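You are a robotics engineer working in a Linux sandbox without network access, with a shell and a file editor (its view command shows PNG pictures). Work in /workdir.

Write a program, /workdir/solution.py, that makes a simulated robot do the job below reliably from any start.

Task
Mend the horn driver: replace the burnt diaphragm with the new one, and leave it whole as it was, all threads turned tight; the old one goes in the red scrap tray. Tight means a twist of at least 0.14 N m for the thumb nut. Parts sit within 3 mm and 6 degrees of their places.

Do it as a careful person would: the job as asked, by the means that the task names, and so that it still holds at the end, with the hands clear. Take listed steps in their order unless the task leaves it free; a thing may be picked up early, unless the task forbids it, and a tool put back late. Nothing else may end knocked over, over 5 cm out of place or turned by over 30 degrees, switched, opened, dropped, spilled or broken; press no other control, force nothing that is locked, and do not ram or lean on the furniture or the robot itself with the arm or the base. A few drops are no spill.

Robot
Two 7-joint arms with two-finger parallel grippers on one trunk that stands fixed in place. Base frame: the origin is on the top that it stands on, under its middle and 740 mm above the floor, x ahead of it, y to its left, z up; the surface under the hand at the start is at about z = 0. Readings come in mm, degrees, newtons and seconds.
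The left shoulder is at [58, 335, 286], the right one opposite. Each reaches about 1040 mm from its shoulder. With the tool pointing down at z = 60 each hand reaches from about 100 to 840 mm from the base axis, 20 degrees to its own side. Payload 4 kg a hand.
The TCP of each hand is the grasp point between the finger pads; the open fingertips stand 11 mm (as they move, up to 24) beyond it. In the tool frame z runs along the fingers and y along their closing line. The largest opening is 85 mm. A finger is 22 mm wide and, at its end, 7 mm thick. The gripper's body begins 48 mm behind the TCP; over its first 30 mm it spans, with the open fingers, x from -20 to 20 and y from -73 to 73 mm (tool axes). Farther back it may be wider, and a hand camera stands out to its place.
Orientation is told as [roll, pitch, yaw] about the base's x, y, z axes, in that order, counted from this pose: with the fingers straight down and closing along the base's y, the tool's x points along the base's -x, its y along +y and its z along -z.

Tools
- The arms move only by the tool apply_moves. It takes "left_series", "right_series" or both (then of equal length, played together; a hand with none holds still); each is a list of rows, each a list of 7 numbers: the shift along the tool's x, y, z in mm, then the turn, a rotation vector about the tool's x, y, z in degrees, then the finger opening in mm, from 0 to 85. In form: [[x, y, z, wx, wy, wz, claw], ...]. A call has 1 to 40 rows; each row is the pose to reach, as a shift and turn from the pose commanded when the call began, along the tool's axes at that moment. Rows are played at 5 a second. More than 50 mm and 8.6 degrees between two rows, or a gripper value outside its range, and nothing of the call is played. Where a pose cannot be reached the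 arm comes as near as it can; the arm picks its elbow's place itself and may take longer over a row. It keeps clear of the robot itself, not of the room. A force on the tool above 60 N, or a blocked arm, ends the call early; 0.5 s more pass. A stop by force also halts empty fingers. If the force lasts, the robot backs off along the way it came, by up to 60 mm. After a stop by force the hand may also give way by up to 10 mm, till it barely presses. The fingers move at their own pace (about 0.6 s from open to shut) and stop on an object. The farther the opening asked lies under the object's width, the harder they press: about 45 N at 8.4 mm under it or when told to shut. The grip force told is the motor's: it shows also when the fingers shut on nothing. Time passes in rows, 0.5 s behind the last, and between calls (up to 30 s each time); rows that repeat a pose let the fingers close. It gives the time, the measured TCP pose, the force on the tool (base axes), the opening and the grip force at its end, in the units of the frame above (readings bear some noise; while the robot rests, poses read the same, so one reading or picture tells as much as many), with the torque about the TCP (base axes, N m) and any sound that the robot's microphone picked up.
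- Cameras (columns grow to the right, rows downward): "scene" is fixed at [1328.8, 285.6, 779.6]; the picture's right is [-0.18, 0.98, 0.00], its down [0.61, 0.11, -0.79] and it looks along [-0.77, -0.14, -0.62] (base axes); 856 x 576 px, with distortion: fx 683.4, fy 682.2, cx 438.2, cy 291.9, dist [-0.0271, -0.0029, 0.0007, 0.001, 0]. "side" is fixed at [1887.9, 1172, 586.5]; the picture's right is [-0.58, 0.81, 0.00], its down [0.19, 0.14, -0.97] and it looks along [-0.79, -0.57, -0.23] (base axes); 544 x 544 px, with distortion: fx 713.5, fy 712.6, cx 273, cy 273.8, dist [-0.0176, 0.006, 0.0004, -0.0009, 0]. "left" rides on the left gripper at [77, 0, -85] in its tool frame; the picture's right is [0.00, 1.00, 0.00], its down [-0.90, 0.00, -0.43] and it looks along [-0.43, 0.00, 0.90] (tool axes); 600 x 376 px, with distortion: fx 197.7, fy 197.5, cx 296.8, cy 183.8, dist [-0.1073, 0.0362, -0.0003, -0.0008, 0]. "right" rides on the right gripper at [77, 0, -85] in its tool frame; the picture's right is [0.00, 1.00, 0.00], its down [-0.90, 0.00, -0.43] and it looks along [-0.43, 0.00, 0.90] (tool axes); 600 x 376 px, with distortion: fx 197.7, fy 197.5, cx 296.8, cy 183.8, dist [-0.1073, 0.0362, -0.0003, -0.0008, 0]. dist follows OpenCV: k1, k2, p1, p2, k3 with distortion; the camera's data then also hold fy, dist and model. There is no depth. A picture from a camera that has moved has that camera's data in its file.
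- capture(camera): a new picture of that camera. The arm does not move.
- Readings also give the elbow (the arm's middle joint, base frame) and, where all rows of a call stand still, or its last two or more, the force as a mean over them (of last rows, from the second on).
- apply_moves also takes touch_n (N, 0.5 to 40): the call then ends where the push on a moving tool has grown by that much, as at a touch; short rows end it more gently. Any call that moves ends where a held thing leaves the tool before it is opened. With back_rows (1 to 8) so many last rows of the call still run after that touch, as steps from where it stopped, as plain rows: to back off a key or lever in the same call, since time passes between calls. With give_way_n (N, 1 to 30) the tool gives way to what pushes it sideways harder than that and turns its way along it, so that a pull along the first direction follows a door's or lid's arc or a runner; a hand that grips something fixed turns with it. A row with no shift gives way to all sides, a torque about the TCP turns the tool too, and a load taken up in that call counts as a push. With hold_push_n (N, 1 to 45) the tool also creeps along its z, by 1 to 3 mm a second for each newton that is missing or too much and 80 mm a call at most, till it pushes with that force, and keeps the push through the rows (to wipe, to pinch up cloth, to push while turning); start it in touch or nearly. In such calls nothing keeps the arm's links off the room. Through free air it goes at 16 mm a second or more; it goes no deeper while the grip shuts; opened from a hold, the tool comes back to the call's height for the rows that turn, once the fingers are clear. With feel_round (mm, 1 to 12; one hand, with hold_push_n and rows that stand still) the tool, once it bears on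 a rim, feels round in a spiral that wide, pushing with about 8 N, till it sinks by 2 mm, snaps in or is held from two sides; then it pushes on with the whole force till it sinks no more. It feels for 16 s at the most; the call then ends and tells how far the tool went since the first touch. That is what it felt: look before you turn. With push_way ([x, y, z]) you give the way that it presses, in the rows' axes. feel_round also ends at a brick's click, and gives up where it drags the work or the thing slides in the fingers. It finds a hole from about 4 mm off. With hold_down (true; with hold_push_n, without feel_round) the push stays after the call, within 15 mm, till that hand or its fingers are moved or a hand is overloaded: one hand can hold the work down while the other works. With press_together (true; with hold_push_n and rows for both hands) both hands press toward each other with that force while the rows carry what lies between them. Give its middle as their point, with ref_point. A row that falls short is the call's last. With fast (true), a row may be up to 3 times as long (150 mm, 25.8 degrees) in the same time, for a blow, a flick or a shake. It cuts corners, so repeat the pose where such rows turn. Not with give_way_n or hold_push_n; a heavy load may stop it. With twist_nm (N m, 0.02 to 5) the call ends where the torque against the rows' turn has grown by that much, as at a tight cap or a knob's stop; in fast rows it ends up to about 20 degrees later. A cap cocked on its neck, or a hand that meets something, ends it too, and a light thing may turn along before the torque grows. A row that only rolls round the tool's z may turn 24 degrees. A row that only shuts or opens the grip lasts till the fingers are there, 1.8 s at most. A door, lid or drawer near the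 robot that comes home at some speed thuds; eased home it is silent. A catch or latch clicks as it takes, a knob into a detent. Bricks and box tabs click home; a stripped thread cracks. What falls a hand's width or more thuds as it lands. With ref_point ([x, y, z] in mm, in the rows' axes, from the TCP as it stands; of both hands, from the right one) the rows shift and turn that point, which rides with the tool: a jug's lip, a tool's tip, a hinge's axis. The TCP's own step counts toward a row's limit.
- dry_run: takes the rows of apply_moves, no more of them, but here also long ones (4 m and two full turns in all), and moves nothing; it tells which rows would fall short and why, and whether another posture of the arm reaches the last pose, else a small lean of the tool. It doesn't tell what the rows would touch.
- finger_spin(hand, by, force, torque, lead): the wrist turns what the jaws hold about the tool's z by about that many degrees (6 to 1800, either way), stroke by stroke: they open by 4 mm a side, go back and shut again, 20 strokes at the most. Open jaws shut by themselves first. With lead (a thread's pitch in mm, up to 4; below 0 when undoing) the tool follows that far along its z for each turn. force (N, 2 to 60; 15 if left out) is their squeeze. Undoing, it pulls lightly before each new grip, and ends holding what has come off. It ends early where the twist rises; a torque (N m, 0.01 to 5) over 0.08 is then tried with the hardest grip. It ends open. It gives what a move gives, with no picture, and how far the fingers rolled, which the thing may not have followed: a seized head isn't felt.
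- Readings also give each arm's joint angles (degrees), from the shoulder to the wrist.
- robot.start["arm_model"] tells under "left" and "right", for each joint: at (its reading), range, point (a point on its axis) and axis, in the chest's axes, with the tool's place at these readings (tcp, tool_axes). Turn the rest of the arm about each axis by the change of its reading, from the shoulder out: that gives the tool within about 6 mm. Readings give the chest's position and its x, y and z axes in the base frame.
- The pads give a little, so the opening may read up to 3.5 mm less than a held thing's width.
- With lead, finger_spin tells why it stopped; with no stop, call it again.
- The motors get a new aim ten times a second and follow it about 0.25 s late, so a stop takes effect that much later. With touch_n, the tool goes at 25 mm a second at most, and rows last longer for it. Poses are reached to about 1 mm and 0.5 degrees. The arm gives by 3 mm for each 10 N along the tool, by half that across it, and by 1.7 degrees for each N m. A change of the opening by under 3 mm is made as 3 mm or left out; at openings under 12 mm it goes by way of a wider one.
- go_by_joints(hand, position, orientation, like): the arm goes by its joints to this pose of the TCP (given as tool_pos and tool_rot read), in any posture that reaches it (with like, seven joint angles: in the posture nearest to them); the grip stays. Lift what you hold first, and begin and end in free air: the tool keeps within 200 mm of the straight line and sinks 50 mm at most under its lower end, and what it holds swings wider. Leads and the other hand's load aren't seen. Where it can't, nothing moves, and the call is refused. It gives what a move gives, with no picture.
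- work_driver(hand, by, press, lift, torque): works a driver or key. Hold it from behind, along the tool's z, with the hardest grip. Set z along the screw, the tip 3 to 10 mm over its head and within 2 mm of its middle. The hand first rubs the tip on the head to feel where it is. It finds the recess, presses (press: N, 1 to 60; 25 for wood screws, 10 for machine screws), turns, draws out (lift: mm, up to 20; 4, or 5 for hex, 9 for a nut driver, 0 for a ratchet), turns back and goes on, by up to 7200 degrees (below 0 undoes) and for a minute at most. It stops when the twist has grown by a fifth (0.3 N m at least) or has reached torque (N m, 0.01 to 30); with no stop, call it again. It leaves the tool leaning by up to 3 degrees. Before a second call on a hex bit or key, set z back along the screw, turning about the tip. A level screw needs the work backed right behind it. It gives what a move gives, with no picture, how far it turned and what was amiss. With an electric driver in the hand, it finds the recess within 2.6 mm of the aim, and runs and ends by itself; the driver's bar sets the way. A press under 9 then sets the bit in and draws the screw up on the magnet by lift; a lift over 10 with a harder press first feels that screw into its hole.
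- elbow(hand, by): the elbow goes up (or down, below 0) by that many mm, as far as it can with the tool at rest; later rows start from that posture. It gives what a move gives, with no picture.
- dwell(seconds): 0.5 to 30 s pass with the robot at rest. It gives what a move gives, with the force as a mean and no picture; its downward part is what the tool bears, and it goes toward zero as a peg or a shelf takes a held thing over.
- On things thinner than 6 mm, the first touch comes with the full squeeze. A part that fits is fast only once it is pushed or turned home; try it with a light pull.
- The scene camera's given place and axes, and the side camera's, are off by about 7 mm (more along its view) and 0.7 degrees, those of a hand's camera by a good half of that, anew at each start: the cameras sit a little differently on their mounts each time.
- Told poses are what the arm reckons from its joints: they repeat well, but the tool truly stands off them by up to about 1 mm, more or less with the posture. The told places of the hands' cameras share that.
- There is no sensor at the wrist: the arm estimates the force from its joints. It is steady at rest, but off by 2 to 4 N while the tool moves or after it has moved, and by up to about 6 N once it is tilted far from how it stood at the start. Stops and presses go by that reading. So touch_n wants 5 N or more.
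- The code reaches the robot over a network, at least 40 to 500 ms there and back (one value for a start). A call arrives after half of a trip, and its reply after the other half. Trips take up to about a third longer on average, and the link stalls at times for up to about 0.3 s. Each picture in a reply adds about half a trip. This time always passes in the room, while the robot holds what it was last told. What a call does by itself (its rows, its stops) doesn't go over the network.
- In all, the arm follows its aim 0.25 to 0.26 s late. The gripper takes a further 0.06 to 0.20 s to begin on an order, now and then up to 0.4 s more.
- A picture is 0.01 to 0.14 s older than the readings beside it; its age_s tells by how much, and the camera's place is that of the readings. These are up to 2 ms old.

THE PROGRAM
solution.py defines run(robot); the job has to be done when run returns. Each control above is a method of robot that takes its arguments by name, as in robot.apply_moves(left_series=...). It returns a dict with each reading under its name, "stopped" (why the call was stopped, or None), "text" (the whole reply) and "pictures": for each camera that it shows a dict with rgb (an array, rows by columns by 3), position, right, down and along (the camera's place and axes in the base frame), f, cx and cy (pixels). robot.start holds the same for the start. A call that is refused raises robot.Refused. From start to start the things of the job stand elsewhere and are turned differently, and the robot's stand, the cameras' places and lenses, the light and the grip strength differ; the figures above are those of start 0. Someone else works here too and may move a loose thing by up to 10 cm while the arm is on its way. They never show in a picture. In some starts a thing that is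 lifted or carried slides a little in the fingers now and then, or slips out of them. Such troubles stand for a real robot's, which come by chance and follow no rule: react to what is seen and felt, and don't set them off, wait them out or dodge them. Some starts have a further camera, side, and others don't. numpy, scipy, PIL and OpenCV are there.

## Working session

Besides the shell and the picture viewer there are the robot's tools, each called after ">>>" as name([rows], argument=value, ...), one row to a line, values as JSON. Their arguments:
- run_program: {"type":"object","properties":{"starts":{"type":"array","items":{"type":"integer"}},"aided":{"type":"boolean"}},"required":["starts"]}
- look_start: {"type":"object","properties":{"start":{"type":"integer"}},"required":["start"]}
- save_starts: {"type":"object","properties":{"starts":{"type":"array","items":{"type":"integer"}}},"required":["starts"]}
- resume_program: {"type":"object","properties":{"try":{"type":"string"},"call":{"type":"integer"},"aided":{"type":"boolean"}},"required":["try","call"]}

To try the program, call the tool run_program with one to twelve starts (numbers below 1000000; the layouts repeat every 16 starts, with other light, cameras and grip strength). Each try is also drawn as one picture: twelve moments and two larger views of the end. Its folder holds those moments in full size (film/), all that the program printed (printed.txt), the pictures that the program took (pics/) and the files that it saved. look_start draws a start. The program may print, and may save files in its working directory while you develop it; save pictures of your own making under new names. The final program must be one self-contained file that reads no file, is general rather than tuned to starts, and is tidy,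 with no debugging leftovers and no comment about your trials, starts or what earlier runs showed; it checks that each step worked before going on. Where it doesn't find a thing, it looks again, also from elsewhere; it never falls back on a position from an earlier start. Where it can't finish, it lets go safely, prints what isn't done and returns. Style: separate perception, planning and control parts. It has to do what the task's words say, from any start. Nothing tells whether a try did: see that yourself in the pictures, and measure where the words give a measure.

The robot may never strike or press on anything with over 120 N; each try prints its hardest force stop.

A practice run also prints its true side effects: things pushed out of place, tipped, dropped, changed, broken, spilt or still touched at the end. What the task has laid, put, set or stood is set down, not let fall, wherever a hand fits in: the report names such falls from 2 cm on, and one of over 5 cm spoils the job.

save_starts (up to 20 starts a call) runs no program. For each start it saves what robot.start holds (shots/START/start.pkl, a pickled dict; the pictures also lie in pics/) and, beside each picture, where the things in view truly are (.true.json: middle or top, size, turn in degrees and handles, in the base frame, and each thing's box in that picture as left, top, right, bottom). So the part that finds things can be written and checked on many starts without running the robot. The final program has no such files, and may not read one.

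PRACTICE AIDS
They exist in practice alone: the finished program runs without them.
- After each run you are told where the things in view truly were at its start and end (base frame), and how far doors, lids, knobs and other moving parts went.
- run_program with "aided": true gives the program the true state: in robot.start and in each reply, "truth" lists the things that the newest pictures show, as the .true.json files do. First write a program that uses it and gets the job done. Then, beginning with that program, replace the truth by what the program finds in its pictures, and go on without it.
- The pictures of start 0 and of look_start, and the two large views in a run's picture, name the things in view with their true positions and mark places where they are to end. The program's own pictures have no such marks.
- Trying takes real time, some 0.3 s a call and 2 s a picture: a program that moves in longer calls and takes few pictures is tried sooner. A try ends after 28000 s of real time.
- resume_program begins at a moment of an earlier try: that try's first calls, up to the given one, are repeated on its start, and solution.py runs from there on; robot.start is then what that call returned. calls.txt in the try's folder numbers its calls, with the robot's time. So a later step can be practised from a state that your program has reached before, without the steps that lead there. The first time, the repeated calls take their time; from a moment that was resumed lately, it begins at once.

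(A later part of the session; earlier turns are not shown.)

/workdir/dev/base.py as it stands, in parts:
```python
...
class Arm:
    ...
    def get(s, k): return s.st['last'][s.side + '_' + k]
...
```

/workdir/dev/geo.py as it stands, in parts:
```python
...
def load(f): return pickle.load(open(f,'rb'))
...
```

```bash
cd /workdir; cat dev/geo.py dev/geo2.py; cat solution.py
```

```text
import numpy as np, cv2, pickle, sys
from scipy.spatial.transform import Rotation as Rot
from scipy.optimize import least_squares
from scipy.ndimage import map_coordinates, gaussian_filter1d
np.set_printoptions(precision=2,suppress=True,linewidth=200)
MR = Rot.from_euler('zyx',[90,-25.5,0],degrees=True).as_matrix(); MP=np.array([76.9,0,-84.3])
def load(f): return pickle.load(open(f,'rb'))
def campose(d,c,mode):
    if mode=='tool': R=d['R']@MR; p=d['p']+d['R']@MP
    else:
        q=d['pic']; R=np.array([q['right'],q['down'],q['along']]).T; p=q['position']
    T=R@MR.T
    return T@Rot.from_rotvec(c[3:],degrees=True).as_matrix()@MR, p+T@c[:3]
def proj(d,pose,X):
    q=d['pic']; R,p=pose; Y=(X-p)@R; x,y=Y[:,0]/Y[:,2],Y[:,1]/Y[:,2]
    k1,k2,p1,p2,k3=q['dist']; r2=x*x+y*y; g=1+k1*r2+k2*r2**2+k3*r2**3
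    return np.c_[q['f']*(x*g+2*p1*x*y+p2*(r2+2*x*x))+q['cx'], q['fy']*(y*g+p1*(r2+2*y*y)+2*p2*x*y)+q['cy']]
def circ(c,r,a): return np.c_[c[0]+r*np.cos(a),c[1]+r*np.sin(a),np.full(len(a),c[2])]
def edges(im,uv,n,rng,kind):
    s=np.arange(-rng-2,rng+2.01,0.25); t=n[:,::-1]*[1,-1]
    P=0
    for o in (-1,0,1):
        pts=(uv+o*t)[:,None]+n[:,None]*s[None,:,None]
        P=P+np.stack([map_coordinates(im[...,k],[pts[...,1],pts[...,0]],order=1,mode='nearest') for k in range(3)],-1)/3
    G=gaussian_filter1d(P,2.4,axis=1,order=1)*4
    g=G[...,0]-G[...,2] if kind=='blue' else (G[...,1]-G[...,0] if kind=='red' else np.linalg.norm(G,axis=2))
    g=g[:,8:-8]; s=s[8:-8]; i=np.clip(g.argmax(1),1,len(s)-2); r=np.arange(len(g))
    a,b,c=g[r,i-1],g[r,i],g[r,i+1]; ok=(b>=a)&(b>=c)&(b>4)
    return s[i]+0.25*0.5*(a-c)/np.minimum(a-2*b+c,-1e-6), ok, b
def solve(ds,model,x0,sig,mode,draw=None,rngs=(8,6,4,3,2,2)):
    x=np.array(x0,float); x0=x.copy(); sig=np.array(sig,float)
    for rng in rngs:
        obs=[]
        for vi,d in enumerate(ds):
            im=d['pic']['rgb'].astype(np.float32); pose=campose(d,x[:6],mode)
            for ci,(c,r,kind) in enumerate(model(x,vi)):
                a=np.linspace(0,2*np.pi,int(max(24,r*3)),endpoint=False)
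                uv=proj(d,pose,circ(c,r,a)); t=proj(d,pose,circ(c,r,a+1e-3))-uv; n=t[:,::-1]*[1,-1]; n/=np.linalg.norm(n,axis=1)[:,None]
                n*=np.sign(((proj(d,pose,circ(c,r+.1,a))-uv)*n).sum(1))[:,None]
                s,ok,b=edges(im,uv,n,min(rng,r*.6),kind)
                ok&=(uv[:,1]>3)&(uv[:,1]<290)
                obs.append((vi,ci,a[ok],(uv+n*s[:,None])[ok],n[ok]))
        def res(x):
            out=[]; poses=[campose(d,x[:6],mode) for d in ds]; M=[model(x,vi) for vi in range(len(ds))]
            for vi,ci,a,e,n in obs:
                c,r,_=M[vi][ci]; out.append(((proj(ds[vi],poses[vi],circ(c,r,a))-e)*n).sum(1))
            return np.concatenate(out+[(x-x0)/sig*0.3])
        x=least_squares(res,x,loss='cauchy',f_scale=max(0.3,rng/6)).x
    r=res(x); print(mode,'med',np.median(abs(r)).round(3),x)
    if draw:
        ims=[]
        for vi,d in enumerate(ds):
            im=cv2.resize(d['pic']['rgb'][60:285,180:405,::-1],None,fx=4,fy=4,interpolation=cv2.INTER_CUBIC); pose=campose(d,x[:6],mode)
            for c,r,k in model(x,vi):
                for u in proj(d,pose,circ(c,r,np.linspace(0,6.28,int(r*2+10)))): cv2.circle(im,tuple(np.round((u-[180,60]+.5)*4-.5).astype(int)),1,(0,255,0),-1)
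            ims.append(im)
        cv2.imwrite(draw,np.hstack(ims[:2]))
    return x
if __name__=='__main__':
    ds=[load(f'runs/003_start0/{n}.pkl') for n in ('cal0','cal1','cal2','cal3','n0_130','n0_98')]+[load(f'runs/002_start0/{n}.pkl') for n in ('d160','d110','d280')]
    def model(x,vi):
        cx,cy,yaw,rf,zf,rb,zb,rn,zn,rp=x[6:]
        return [((cx,cy,zf),rf,'blue'),((cx,cy,zb),rb,'any')]+[((cx+rp*np.cos(a),cy+rp*np.sin(a),zn),rn,'any') for a in np.radians(yaw+np.array([90,210,330]))]
    for mode in ('tool','cam'):
        x=solve(ds,model,[0,-2,0,0,0,0,362,375,144,52,57,31,71,11,85,42],[4,4,4,.5,.5,.5,9,9,9,2,.01,2,2,2,2,1],mode,'/tmp/a.png',rngs=(10,8,8,6,4,3,2,2))
        for vi,d in enumerate(ds):
            y=solve([d],model,x,[1e-3]*6+[9,9,9]+[1e-3]*7,mode,rngs=(3,2))
import sys; sys.path.insert(0,'dev')
from geo import *
C=[-3.66,3.65,-1.22,-0.18,0.03,0.24]
def pol(cx,cy,r,a,z): return (cx+r*np.cos(np.radians(a)),cy+r*np.sin(np.radians(a)),z)
ds=[load(f'runs/005_start0/{n}.pkl') for n in ('open90','open180','open270')]
def model(x,vi):
    cx,cy,rp,zp,ad,rd,sd,dx,dy,ro,zo,ri,at,rt,zt=x[6:]
    return [((cx,cy,zp),rp,'any'),(pol(cx,cy,rd,ad,52.2),sd,'red'),((cx+dx,cy+dy,zo),ro,'any'),((cx+dx,cy+dy,zo),ri,'any'),(pol(cx+dx,cy+dy,rt,at,zt),4.5,'red')]
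x=solve(ds,model,C+[361.4,374.4,55,52,53,36,4,0,0,25,64,16,53,20,65],[1e-3]*6+[3,3,3,1,5,5,2,1,1,2,3,3,5,3,2],'tool','/tmp/a.png')
ds=[load(f'runs/005_start0/{n}.pkl') for n in ('cover130','cover100','cover80')]
def model(x,vi):
    cx,cy,yaw,rf,zf,rb,zb=x[6:]
    return [((cx,cy,zf),rf,'blue'),((cx,cy,zb),rb,'any')]
x=solve(ds,model,C+[361.4,374.4,143,52,57,31,71],[1e-3]*6+[3,3,3,1,1,2,.1],'tool',rngs=(3,2,2))
ds=[load(f'runs/005_start0/{n}.pkl') for n in ('cover_up','cover_up')]
def model(x,vi):
    cx,cy,yaw,rf,zf,rb,zb,rh,sh=x[6:]
    return [((cx,cy,zf),rf,'blue'),((cx,cy,zf+zb),rb,'any')]+[(pol(cx,cy,rh,yaw+a,zf),sh,'any') for a in (90,210,330)]
x=solve(ds,model,C+[362,374.6,143.5,52,96,31,14,42,3],[1e-3]*6+[3,3,3,.01,2,2,.1,1,1],'tool','/tmp/b.png',rngs=(4,3,2,2))
a=cv2.imread('/tmp/a.png')[:760];b=cv2.imread('/tmp/b.png')[140:,:900]
c=cv2.resize(load('runs/003_start0/lifted.pkl')['pic']['rgb'][170:265,236:348,::-1],None,fx=8,fy=8,interpolation=cv2.INTER_CUBIC)
c=np.pad(c,((0,0),(0,4),(0,0)))
cv2.imwrite('/tmp/a.png',np.vstack([a,np.hstack([b,c])]))
import numpy as np, cv2, pickle, time
from scipy.spatial.transform import Rotation as Rot
R0 = np.diag([-1., 1., -1.])
def rpy2R(r): return Rot.from_euler('xyz', r, degrees=True).as_matrix() @ R0
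def R2rpy(R): return Rot.from_matrix(R @ R0).as_euler('xyz', degrees=True)
def down(yaw): return rpy2R([0, 0, yaw])
class Arm:
    def __init__(s, robot, side, st):
        s.r, s.side, s.st = robot, side, st
        s.claw = min(85, st['last'][side + '_opening'])
    @property
    def p(s): return np.array(s.st['last'][s.side + '_tool_pos'], float)
    @property
    def R(s): return rpy2R(s.st['last'][s.side + '_tool_rot'])
    def get(s, k): return s.st['last'][s.side + '_' + k]
    def call(s, name, **kw):
        out = getattr(s.r, name)(**kw)
        if 'left_tool_pos' in out: s.st['last'] = out
        return out
    def rows(s, p, R=None, claw=None, step=40, astep=8, hold=0):
        if claw is not None: s.claw = claw
        R = s.R if R is None else R
        d = s.R.T @ (np.array(p, float) - s.p)
        w = Rot.from_matrix(s.R.T @ R).as_rotvec(degrees=True)
        n = int(max(1, np.ceil(np.linalg.norm(d) / step), np.ceil(np.linalg.norm(w) / astep)))
        rows = [[*(d * k / n), *(w * k / n), s.claw] for k in range(1, n + 1)]
        rows += [rows[-1]] * hold
        return [[float(v) for v in r] for r in rows]
    @property
    def yaw(s):
        sg = 1 if s.side == 'left' else -1
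        phi = np.degrees(np.arctan2(s.p[1] - 330 * sg, s.p[0] - 60))
        est = phi - 180 - sg * s.get('joint angles')[6]
        y = s.get('tool_rot')[2]
        return y + 360 * np.round((est - y) / 360)
    def go(s, p, yaw=None, claw=None, step=40, astep=8, hold=0, **kw):
        if claw is not None: s.claw = claw
        y0 = s.yaw; yaw = y0 if yaw is None else yaw
        p0, R, rp = s.p, s.R, np.array(s.get('tool_rot')[:2])
        p = np.array(p, float)
        n = int(min(40 - hold, max(1, np.ceil(np.linalg.norm(p - p0) / step), np.ceil(abs(yaw - y0) / astep))))
        rows = []
        for k in range(1, n + 1):
            u = k / n
            Rk = rpy2R([*(rp * (1 - u)), y0 + u * (yaw - y0)])
            rows.append([float(v) for v in (*(R.T @ (p - p0) * u), *Rot.from_matrix(R.T @ Rk).as_rotvec(degrees=True), s.claw)])
        out = s.call('apply_moves', **{s.side + '_series': rows + [rows[-1]] * hold}, **kw)
        s.log('go', out)
        return out
    def move(s, p, R=None, claw=None, step=40, astep=8, hold=0, **kw):
        out = s.call('apply_moves', **{s.side + '_series': s.rows(p, R, claw, step, astep, hold)}, **kw)
        s.log('move', out)
        return out
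    def log(s, tag, out):
        print(tag, s.side, 't', out['t'], s.get('tool_pos'), s.get('tool_rot'), 'F', s.get('force'), 'T', s.get('wrist_torque'), 'open', s.get('opening'), s.get('grasp_force'), 'J', s.get('joint angles'), 'stop', out['stopped'], list(out.get('pictures', {})))
    def snap(s, name, cam=None):
        cam = cam or s.side
        out = s.call('capture', camera=cam)
        pic = out['pictures'][cam]
        pickle.dump(dict(pic=pic, p=s.p, R=s.R, truth=out.get('truth'), opening=s.get('opening')), open(name + '.pkl', 'wb'))
        return out
def thing(truth, name):
    ts = truth['things'] if isinstance(truth, dict) else truth
    return [t for t in ts if t['name'] == name]
def short(T, keys=('nut', 'diaph', 'cover')):
    T = T['things'] if isinstance(T, dict) else T
    return [(t['name'][:9], t.get('centre'), t.get('yaw'), t.get('tilt'), t.get('foot_top_z')) for t in T if any(k in t['name'] for k in keys) or t['name'] == 'horn driver']
class Arm2(Arm):
    def sync(s): s.cp, s.cR, s.cy = s.p, s.R, s.yaw
    def go(s, p, yaw=None, claw=None, step=40, astep=8, hold=0, quiet=False, **kw):
        if claw is not None: s.claw = claw
        y0 = s.cy; yaw = y0 if yaw is None else yaw
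        p0, R, rp = s.cp, s.cR, R2rpy(s.cR)[:2]
        p = np.array(p, float)
        n = int(min(40 - hold, max(1, np.ceil(np.linalg.norm(p - p0) / step), np.ceil(abs(yaw - y0) / astep))))
        rows = []
        for k in range(1, n + 1):
            u = k / n
            Rk = rpy2R([*(rp * (1 - u)), y0 + u * (yaw - y0)])
            rows.append([float(v) for v in (*(R.T @ (p - p0) * u), *Rot.from_matrix(R.T @ Rk).as_rotvec(degrees=True), s.claw)])
        out = s.call('apply_moves', **{s.side + '_series': rows + [rows[-1]] * hold}, **kw)
        s.cp, s.cR, s.cy = p, down(yaw), yaw
        if out['stopped']:
            d = (p - p0) / np.linalg.norm(p - p0); s.cp = p0 + d * ((s.p - p0) @ d)
        if not quiet: s.brief('go', out, p)
        return out
    def brief(s, tag, out, p=None):
        print(tag, out['t'], np.round(s.p, 1), 'err', np.round(s.p - s.cp, 1), s.get('tool_rot'), 'F', s.get('force'), 'Tz', s.get('wrist_torque')[2], s.get('opening'), s.get('grasp_force'), (out['stopped'] or '')[:150])
    def dwell(s, t=0.5): s.brief('dwell', s.call('dwell', seconds=t))
    def look(s, name):
        o = s.snap(name); d = dict(pic=o['pictures'][s.side], p=s.p, R=s.R); s.truth = o['truth']; return d
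import numpy as np, cv2, pickle, sys
from scipy.spatial.transform import Rotation as Rot
from scipy.optimize import least_squares
from scipy.ndimage import map_coordinates, gaussian_filter1d
np.set_printoptions(precision=2,suppress=True,linewidth=200)
MR = Rot.from_euler('zyx',[90,-25.5,0],degrees=True).as_matrix(); MP=np.array([76.9,0,-84.3])
def load(f): return pickle.load(open(f,'rb'))
def campose(d,c,mode):
    if mode=='tool': R=d['R']@MR; p=d['p']+d['R']@MP
    else:
        q=d['pic']; R=np.array([q['right'],q['down'],q['along']]).T; p=q['position']
    T=R@MR.T
    return T@Rot.from_rotvec(c[3:],degrees=True).as_matrix()@MR, p+T@c[:3]
def proj(d,pose,X):
    q=d['pic']; R,p=pose; Y=(X-p)@R; x,y=Y[:,0]/Y[:,2],Y[:,1]/Y[:,2]
    k1,k2,p1,p2,k3=q['dist']; r2=x*x+y*y; g=1+k1*r2+k2*r2**2+k3*r2**3
    return np.c_[q['f']*(x*g+2*p1*x*y+p2*(r2+2*x*x))+q['cx'], q['fy']*(y*g+p1*(r2+2*y*y)+2*p2*x*y)+q['cy']]
def circ(c,r,a): return np.c_[c[0]+r*np.cos(a),c[1]+r*np.sin(a),np.full(len(a),c[2])]
def edges(im,uv,n,rng,kind):
    s=np.arange(-rng-2,rng+2.01,0.25); t=n[:,::-1]*[1,-1]
    P=0
    for o in (-1,0,1):
        pts=(uv+o*t)[:,None]+n[:,None]*s[None,:,None]
        P=P+np.stack([map_coordinates(im[...,k],[pts[...,1],pts[...,0]],order=1,mode='nearest') for k in range(3)],-1)/3
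    G=gaussian_filter1d(P,2.4,axis=1,order=1)*4
    g=G[...,0]-G[...,2] if kind=='blue' else (G[...,1]-G[...,0] if kind=='red' else np.linalg.norm(G,axis=2))
    g=g[:,8:-8]; s=s[8:-8]; i=np.clip(g.argmax(1),1,len(s)-2); r=np.arange(len(g))
    a,b,c=g[r,i-1],g[r,i],g[r,i+1]; ok=(b>=a)&(b>=c)&(b>4)
    return s[i]+0.25*0.5*(a-c)/np.minimum(a-2*b+c,-1e-6), ok, b
def solve(ds,model,x0,sig,mode,draw=None,rngs=(8,6,4,3,2,2)):
    x=np.array(x0,float); x0=x.copy(); sig=np.array(sig,float)
    for rng in rngs:
        obs=[]
        for vi,d in enumerate(ds):
            im=d['pic']['rgb'].astype(np.float32); pose=campose(d,x[:6],mode)
            for ci,(c,r,kind) in enumerate(model(x,vi)):
                a=np.linspace(0,2*np.pi,int(max(24,r*3)),endpoint=False)
                uv=proj(d,pose,circ(c,r,a)); t=proj(d,pose,circ(c,r,a+1e-3))-uv; n=t[:,::-1]*[1,-1]; n/=np.linalg.norm(n,axis=1)[:,None]
                n*=np.sign(((proj(d,pose,circ(c,r+.1,a))-uv)*n).sum(1))[:,None]
                s,ok,b=edges(im,uv,n,min(rng,r*.6),kind)
                ok&=(uv[:,1]>3)&(uv[:,1]<290)
                obs.append((vi,ci,a[ok],(uv+n*s[:,None])[ok],n[ok]))
        def res(x):
            out=[]; poses=[campose(d,x[:6],mode) for d in ds]; M=[model(x,vi) for vi in range(len(ds))]
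            for vi,ci,a,e,n in obs:
                c,r,_=M[vi][ci]; out.append(((proj(ds[vi],poses[vi],circ(c,r,a))-e)*n).sum(1))
            return np.concatenate(out+[(x-x0)/sig*0.3])
        x=least_squares(res,x,loss='cauchy',f_scale=max(0.3,rng/6)).x
    r=res(x); print(mode,'med',np.median(abs(r)).round(3),x)
    if draw:
        ims=[]
        for vi,d in enumerate(ds):
            im=cv2.resize(d['pic']['rgb'][60:285,180:405,::-1],None,fx=4,fy=4,interpolation=cv2.INTER_CUBIC); pose=campose(d,x[:6],mode)
            for c,r,k in model(x,vi):
                for u in proj(d,pose,circ(c,r,np.linspace(0,6.28,int(r*2+10)))): cv2.circle(im,tuple(np.round((u-[180,60]+.5)*4-.5).astype(int)),1,(0,255,0),-1)
            ims.append(im)
        cv2.imwrite(draw,np.hstack(ims[:2]))
    return x
C=[-3.66,3.65,-1.22,-0.18,0.03,0.24]
def pol(cx,cy,r,a,z): return (cx+r*np.cos(np.radians(a)),cy+r*np.sin(np.radians(a)),z)
def fit(d, model, x0, sig): return solve([d], lambda x, vi: model(*x[6:]), C + list(x0), [1e-3]*6 + list(sig), 'tool', rngs=(5,4,3,2,2))[6:]
def run(robot):
    st = {'last': robot.start}
    if 'left_tool_pos' not in robot.start: st['last'] = robot.dwell(seconds=0.5)
    L = Arm2(robot, 'left', st); L.sync(); L.claw = 40

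    g = L.cy; D = np.array([361.3, 374.25]); a = 143.35
    def extra(o): print('   ', [l[:200] for l in o['text'].split('\n') if not l.startswith(('left', 'right', 'chest', 't:'))])
    def fine(p, yaw=None):
        L.go(p, yaw, hold=2, quiet=True); e0 = L.p - p
        for k in range(2):
            e = (L.p - p) * [1, 1, 0]
            if np.linalg.norm(e) < 0.25: break
            L.go(L.cp - e, hold=2, quiet=True); print('  fine', np.round(e[:2], 1), '->', np.round(L.p - p, 1)[:2])
    def feel(w=3, push=8):
        o = L.call('apply_moves', left_series=[[0, 0, 0, 0, 0, 0, L.claw]] * 3, hold_push_n=push, feel_round=w); L.brief('feel', o); extra(o); L.sync()
    L.go([*D, 105], hold=4)
    cov = lambda x, y, z, a: [((x, y, z), 52, 'blue')] + [(pol(x, y, 42, a + b, z), 3, 'any') for b in (210, 330)]
    x, y, z, ac = fit(L.look('cover_held'), cov, [*D, 82, a], [3, 3, 3, 3])
    T = D + L.p[:2] - [x, y]; gy = L.cy + a - ac; ex = down(g)[:2, 0]; print('T', T)
    for off in (1.6, -0.9, 0):
        print('cover off', off, T + off * ex)
        fine([*(T + off * ex), 94], gy); L.go(L.cp - [0, 0, 18], step=1.5, touch_n=5)
        if L.p[2] > 83: feel()
        if off: L.go(L.cp + [0, 0, 16], step=4, quiet=True)
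    L.go(L.cp, claw=72, hold=1); L.go([*D, 120], claw=85, quiet=True); back = -45 * ex; L.go([*(D + back), 115], hold=3, quiet=True)
    x, y = fit(L.look('cover_back'), lambda x, y: [((x, y, 57), 52, 'blue')], D, [3, 3]); print(short(L.truth, ('cover',)))
    N = np.array([350.8, 220.0]); S = np.array(pol(*D, 42, a + 90, 0)[:2])
    L.go([*(N - [45, 0]), 115], -180, quiet=True); L.go([*(N - [45, 0]), 70], hold=3, quiet=True); d = L.look('nut_parked')
    N = [t['centre'][:2] for t in thing(L.truth, 'thumb nut')][2]
    N = fit(d, lambda x, y: [((x, y, 28.3), 10.7, 'any')], N, [3, 3])
    L.go([*N, 70], claw=34, quiet=True); L.go([*N, 41], hold=3); L.go(L.cp, claw=12, hold=1); L.go([*N, 130], quiet=True); L.go([*S, 130], -90, hold=3)
    x, y = fit(L.look('nut_held'), lambda x, y: [((x, y, L.p[2] - 12.7), 10.7, 'any')], S, [3, 3]); T = S + L.p[:2] - [x, y]; print('S', S, 'T', T)
    ex = down(-90)[:2, 0]
    for off in (1.6, -0.9, 0):
        print('nut off', off, T + off * ex)
        fine([*(T + off * ex), 111]); L.go(L.cp - [0, 0, 12], step=1, touch_n=5)
        if L.p[2] > 106.5: feel()
        if off: L.go(L.cp + [0, 0, 9], step=3, quiet=True)
    nut = lambda: print([(t['centre'], t['yaw'], t['tilt'], t['foot_top_z']) for t in L.truth if t['name'] == 'horn driver' or ('nut' in t['name'] and t['centre'][2] > 40)])
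    L.look('nut_on'); nut()
    for k in range(11):
        rows = [[0, 0, 0.2, 0, 0, 0, 14]] + [[0, 0, 0.2, 0, 0, 22.5 * j, 14] for j in range(1, 9)] + [[0, 0, 0.2, 0, 0, 180, 31]] + [[0, 0, 0.2, 0, 0, 22.5 * j, 31] for j in range(7, -1, -1)] + [[0, 0, 0.4, 0, 0, 0, 31]]
        o = L.call('apply_moves', left_series=rows); L.cp = L.cp - [0, 0, .4]
        if k in (0, 2, 10): L.brief('stroke', o); L.look(f'nut_run{k}'); nut()
    for tq, by in ((0.15, 720), (0.2, 90), (0.3, 90), (0.45, 90), (0.7, 60)):
        o = L.call('finger_spin', hand='left', by=by, force=20, lead=0.8, torque=tq); L.brief(f'spin {tq}', o); extra(o)
        L.look(f'tight{tq}'); nut()
```

View /workdir/start0/pics/000_scene.png

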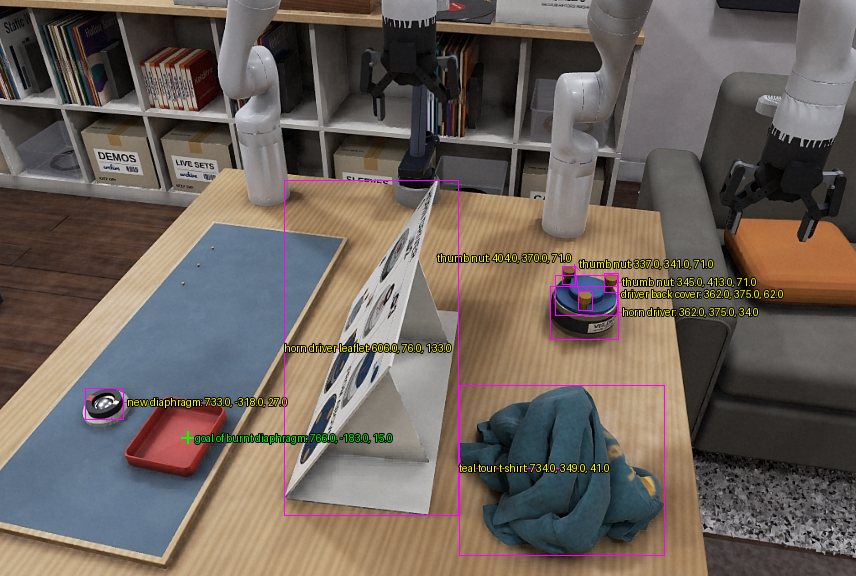

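```bash
cd /workdir; ls shots/0 shots/0/pics; cat shots/0/pics/000_scene.true.json | python3 -c "import sys,json; d=json.load(sys.stdin); print(json.dumps(d)[:2500])"
python3 - <<'E'
import pickle,json,glob,numpy as np,cv2
ims=[]
for s in range(16):
    d=pickle.load(open(f'shots/{s}/start.pkl','rb'))
    T={}
    for f in glob.glob(f'shots/{s}/**/*.true.json',recursive=True):
        t=json.load(open(f)); t=t['things'] if isinstance(t,dict) else t
        for x in t: T[x['name']]=x
    print(s,list(d['pictures']),'L',np.round(d['left_tool_pos']).astype(int),'R',np.round(d['right_tool_pos']).astype(int),'cam',np.round(d['pictures']['scene']['position']).astype(int))
    print('    ',' | '.join(f"{k[:14]} {[round(v) for v in x.get('centre',x.get('top',[0]))[:2]]} {round(x.get('yaw',0) or 0)}" for k,x in T.items() if 'nut' not in k and 'cover' not in k))
    im=cv2.resize(d['pictures']['scene']['rgb'][...,::-1],(480,323),interpolation=cv2.INTER_AREA); cv2.putText(im,str(s),(5,25),0,1,(0,255,255),2); ims.append(im)
cv2.imwrite('/tmp/m.png',np.vstack([np.hstack(ims[i*4:i*4+4]) for i in range(4)]))
E
```

```text
shots/0:
pics
start.pkl

shots/0/pics:
000_left.json
000_left.png
000_left.true.json
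000_right.json
000_right.png
000_right.true.json
000_scene.json
000_scene.png
000_scene.true.json
000_side.json
000_side.png
000_side.true.json
{"time_s": 0.0, "things": [{"name": "horn driver", "centre": [362.0, 375.0, 34.0], "size": [115.0, 115.0, 67.0], "yaw": 144.0, "tilt": 0, "foot_top_z": [0.0, 67.0], "box": [550, 286, 618, 339]}, {"name": "new diaphragm", "centre": [733.0, -318.0, 27.0], "size": [50.0, 50.0, 13.0], "yaw": -1.0, "tilt": 0, "foot_top_z": [20.0, 33.0], "box": [85, 388, 123, 419]}, {"name": "driver back cover", "centre": [362.0, 375.0, 62.0], "size": [104.0, 104.0, 19.0], "yaw": 144.0, "tilt": 0, "foot_top_z": [52.0, 71.0], "box": [555, 275, 617, 315]}, {"name": "thumb nut", "centre": [337.0, 341.0, 71.0], "size": [22.0, 22.0, 28.0], "yaw": 144.0, "tilt": 0, "foot_top_z": [57.0, 85.0], "box": [562, 266, 575, 284]}, {"name": "thumb nut", "centre": [404.0, 370.0, 71.0], "size": [22.0, 22.0, 28.0], "yaw": 144.0, "tilt": 0, "foot_top_z": [57.0, 85.0], "box": [578, 291, 592, 310]}, {"name": "thumb nut", "centre": [345.0, 413.0, 71.0], "size": [22.0, 22.0, 28.0], "yaw": 144.0, "tilt": 0, "foot_top_z": [57.0, 85.0], "box": [604, 273, 618, 292]}, {"name": "red scrap tray", "top": [766.0, -183.0, 15.0], "size": [104.0, 90.0], "yaw": -2.0}, {"name": "horn driver leaflet", "centre": [606.0, 76.0, 133.0], "size": [420.0, 193.0, 265.0], "yaw": 4.0, "tilt": 0, "foot_top_z": [0.0, 265.0], "box": [284, 180, 458, 515]}, {"name": "teal tour t-shirt", "centre": [734.0, 349.0, 41.0], "corners": [[735.0, 489.0, 2.0], [615.0, 354.0, 7.0], [692.0, 209.0, 12.0], [847.0, 334.0, 29.0]], "top_z": 141.0, "own_corners": [[690.0, 213.0, 2.0], [716.0, 349.0, 1.0], [811.0, 263.0, 3.0], [655.0, 279.0, 1.0]], "lies_open": 0.13, "neck": [743.0, 488.0, 9.0], "box": [459, 385, 664, 555]}]}
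0 ['scene', 'right', 'left', 'side'] L [464 592 280] R [370  71 358] cam [1329  286  780]
     horn driver [362, 375] 144 | new diaphragm [733, -318] -1 | red scrap tray [766, -183] -2 | horn driver le [606, 76] 4 | teal tour t-sh [734, 349] 0
1 ['scene', 'right', 'left', 'side'] L [400 368 303] R [375  22 303] cam [1162  498  745]
     horn driver [294, 242] 108 | new diaphragm [721, -423] 4 | red scrap tray [700, -285] -179 | horn driver le [656, -33] -2 | teal tour t-sh [734, 249] 0
2 ['scene', 'right', 'left', 'side'] L [508 525 282] R [376  19 342] cam [1226  974  967]
     horn driver [333, 396] 174 | new diaphragm [696, -240] -3 | red scrap tray [677, -115] -62 | teal tour t-sh [584, 449] 0 | horn driver le [532, 141] 7 | horn driver wo [539, -172] -3
3 ['scene', 'right', 'left', 'side'] L [459 427 278] R [374  39 304] cam [1128  466  888]
     horn driver [357, 266] -91 | new diaphragm [718, -448] 0 | red scrap tray [643, -272] 89 | horn driver le [632, -100] 0 | teal tour t-sh [734, 249] 0
4 ['scene', 'right', 'left', 'side'] L [448 526 293] R [376  -4 301] cam [1263  392  736]
     horn driver [243, 252] -178 | new diaphragm [718, -367] 0 | red scrap tray [838, -258] 0 | horn driver le [642, 18] -9 | teal tour t-sh [734, 349] 0
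5 ['scene', 'right', 'left', 'side'] L [397 485 341] R [376   4 288] cam [1239  552  706]
     horn driver [407, 407] 129 | new diaphragm [677, -261] 2 | red scrap tray [637, -89] -81 | horn driver le [540, 119] -5 | horn driver wo [515, -207] 2 | scrap tray [637, -89] -81 | teal tour t-sh [684, 449] 0
6 ['scene', 'right', 'left', 'side'] L [552 453 274] R [373 -48 347] cam [1266  745  977]
     horn driver [361, 171] -178 | new diaphragm [736, -409] -3 | red scrap tray [703, -222] 52 | teal tour t-sh [684, 299] 0 | horn driver le [642, -29] 1
7 ['scene', 'right', 'left', 'side'] L [415 628 306] R [375  24 331] cam [1386  848  924]
     horn driver [364, 369] -141 | new diaphragm [718, -222] 7 | red scrap tray [654, -52] -77 | horn driver le [574, 147] -4 | horn driver wo [552, -181] 7 | scrap tray [654, -52] -77 | teal tour t-sh [734, 449] 0
8 ['scene', 'right', 'left', 'side'] L [465 554 258] R [376 -19 274] cam [1567  689  819]
     horn driver [437, 284] 107 | new diaphragm [766, -359] -7 | red scrap tray [739, -197] 73 | horn driver le [614, 64] -4 | teal tour t-sh [734, 349] 0 | horn driver wo [615, -280] -7
9 ['scene', 'right', 'left', 'side'] L [504 397 316] R [374 -43 302] cam [ 998 -245  962]
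     horn driver [286, 172] -157 | new diaphragm [680, -410] -3 | red scrap tray [715, -226] -139 | teal tour t-sh [684, 299] 0 | horn driver le [630, 11] 7 | horn driver wo [523, -342] -3
10 ['scene', 'right', 'left', 'side'] L [373 491 349] R [374  35 292] cam [1092  523  903]
     horn driver [265, 325] 153 | new diaphragm [693, -412] -2 | red scrap tray [742, -291] -41 | horn driver le [665, -43] 8
11 ['scene', 'right', 'left', 'side'] L [374 451 313] R [369  72 344] cam [1148  735  760]
     horn driver [497, 366] -169 | new diaphragm [803, -250] -1 | red scrap tray [737, -83] -77 | horn driver le [586, 129] 5
12 ['scene', 'right', 'left', 'side'] L [441 610 318] R [376  24 321] cam [1411  195 1201]
     horn driver [220, 518] -166 | new diaphragm [681, -272] 1 | red scrap tray [645, -148] 149 | horn driver le [481, 141] 8 | teal tour t-sh [584, 449] 0 | horn driver wo [520, -214] 1 | scrap tray [645, -148] 149
13 ['scene', 'right', 'left', 'side'] L [357 516 348] R [375  21 285] cam [ 10 670 683]
     horn driver [421, 351] 122 | new diaphragm [691, -216] -1 | red scrap tray [813, -107] -1 | horn driver le [515, 139] -5 | horn driver wo [532, -154] -1 | teal tour t-sh [634, 449] 0
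14 ['scene', 'right', 'left', 'side'] L [440 453 341] R [376   6 344] cam [ 56 619 842]
     horn driver [463, 270] -127 | new diaphragm [798, -512] -3 | red scrap tray [706, -334] -78 | horn driver le [627, -60] -3
15 ['scene', 'right', 'left', 'side'] L [423 538 319] R [376   8 363] cam [-83 683 706]
     horn driver [405, 415] 149 | new diaphragm [710, -243] -5 | red scrap tray [747, -96] -42 | horn driver le [594, 146] 4 | teal tour t-sh [734, 449] 0 | horn driver wo [556, -169] -5
```

View /tmp/m.png

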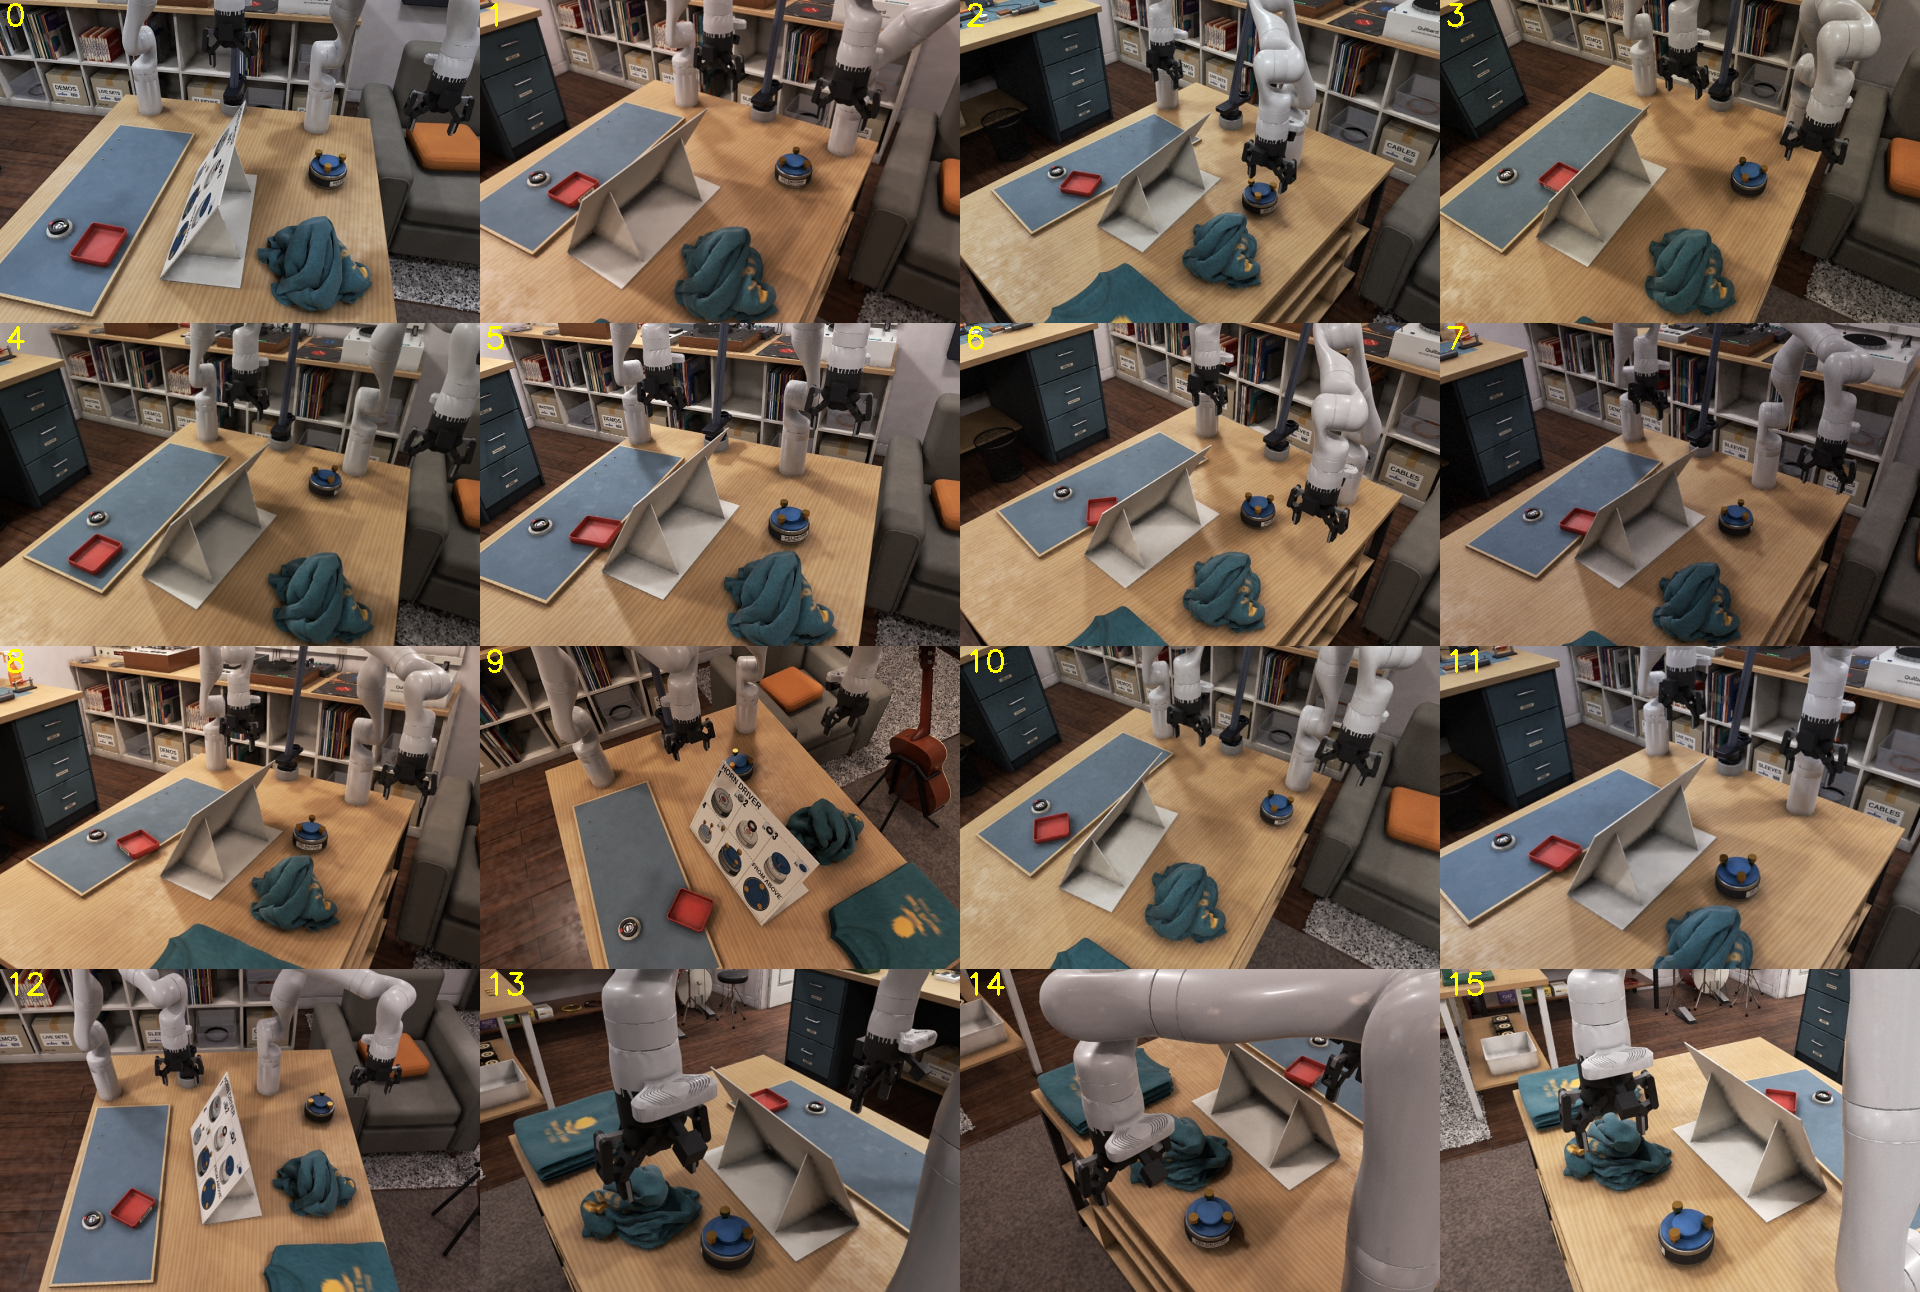

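```bash
cd /workdir; python3 - <<'E'
import pickle,json,glob,numpy as np,cv2
ims=[]
for s in (1,3,6,9,10,12):
    d=pickle.load(open(f'shots/{s}/start.pkl','rb'))
    for k in ('left','right'):
        im=d['pictures'][k]['rgb'][...,::-1].copy(); cv2.putText(im,f'{s} {k}',(5,25),0,.8,(0,255,255),2); ims.append(im)
cv2.imwrite('/tmp/m.png',np.vstack([np.hstack(ims[i*3:i*3+3]) for i in range(4)]))
d=pickle.load(open(f'shots/9/start.pkl','rb'))
cv2.imwrite('/tmp/l.png',cv2.resize(d['pictures']['scene']['rgb'][190:510,370:640,::-1],None,fx=3,fy=3,interpolation=cv2.INTER_CUBIC))
print({k:(type(v).__name__) for k,v in d.items()}); print({k:v for k,v in d['pictures']['left'].items() if k!='rgb'}); print(d['arm_model']['left'])
E
```

```text
{'stopped': 'NoneType', 'text': 'str', 't': 'float', 'left_tool_pos': 'list', 'left_tool_rot': 'list', 'left_force': 'list', 'left_wrist_torque': 'list', 'left_opening': 'float', 'left_grasp_force': 'float', 'left_joint angles': 'list', 'left_elbow': 'list', 'right_tool_pos': 'list', 'right_tool_rot': 'list', 'right_force': 'list', 'right_wrist_torque': 'list', 'right_opening': 'float', 'right_grasp_force': 'float', 'right_joint angles': 'list', 'right_elbow': 'list', 'chest position': 'list', 'chest axes': 'list', 'pictures': 'dict', 'arm_model': 'dict'}
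{'position': array([427.4, 396.4, 399.5]), 'right': array([ 1.2e-03,  1.0e+00, -8.0e-04]), 'down': array([ 9.023e-01, -7.000e-04,  4.310e-01]), 'along': array([ 0.431 , -0.0012, -0.9023]), 'f': 197.7, 'cx': 296.8, 'cy': 183.8, 'fy': 197.5, 'dist': array([-0.1073,  0.0362, -0.0003, -0.0008,  0.    ]), 'model': 'radial', 'age_s': 0.129}
{'at': [27.07, 25.1, 55.64, 82.52, -20.66, 83.1, -151.58], 'range': [[-175.0, 175.0], [-126.0, 126.0], [-175.0, 175.0], [2.0, 145.0], [-175.0, 175.0], [-117.0, 117.0], [-175.0, 175.0]], 'point': [[60.0, 330.0, -128.3], [62.4, 334.8, 0.0], [144.8, 299.8, 190.5], [226.9, 253.9, 378.8], [411.4, 347.1, 351.7], [504.0, 397.1, 339.0], [504.2, 396.9, 171.6]], 'axis': [[0.0, 0.0, -1.0], [0.455, 0.8905, 0.0], [0.3778, -0.1931, 0.9056], [-0.4088, 0.8427, 0.3502], [0.8729, 0.4731, -0.1195], [-0.4765, 0.8792, -0.0001], [0.0007, 0.0002, -1.0]], 'slides': [False, False, False, False, False, False, False], 'tcp': [504.3, 397.0, 29.5], 'tool_axes': [[-1.0, -0.0006, -0.0007], [-0.0006, 1.0, 0.0002], [0.0007, 0.0002, -1.0]]}
```

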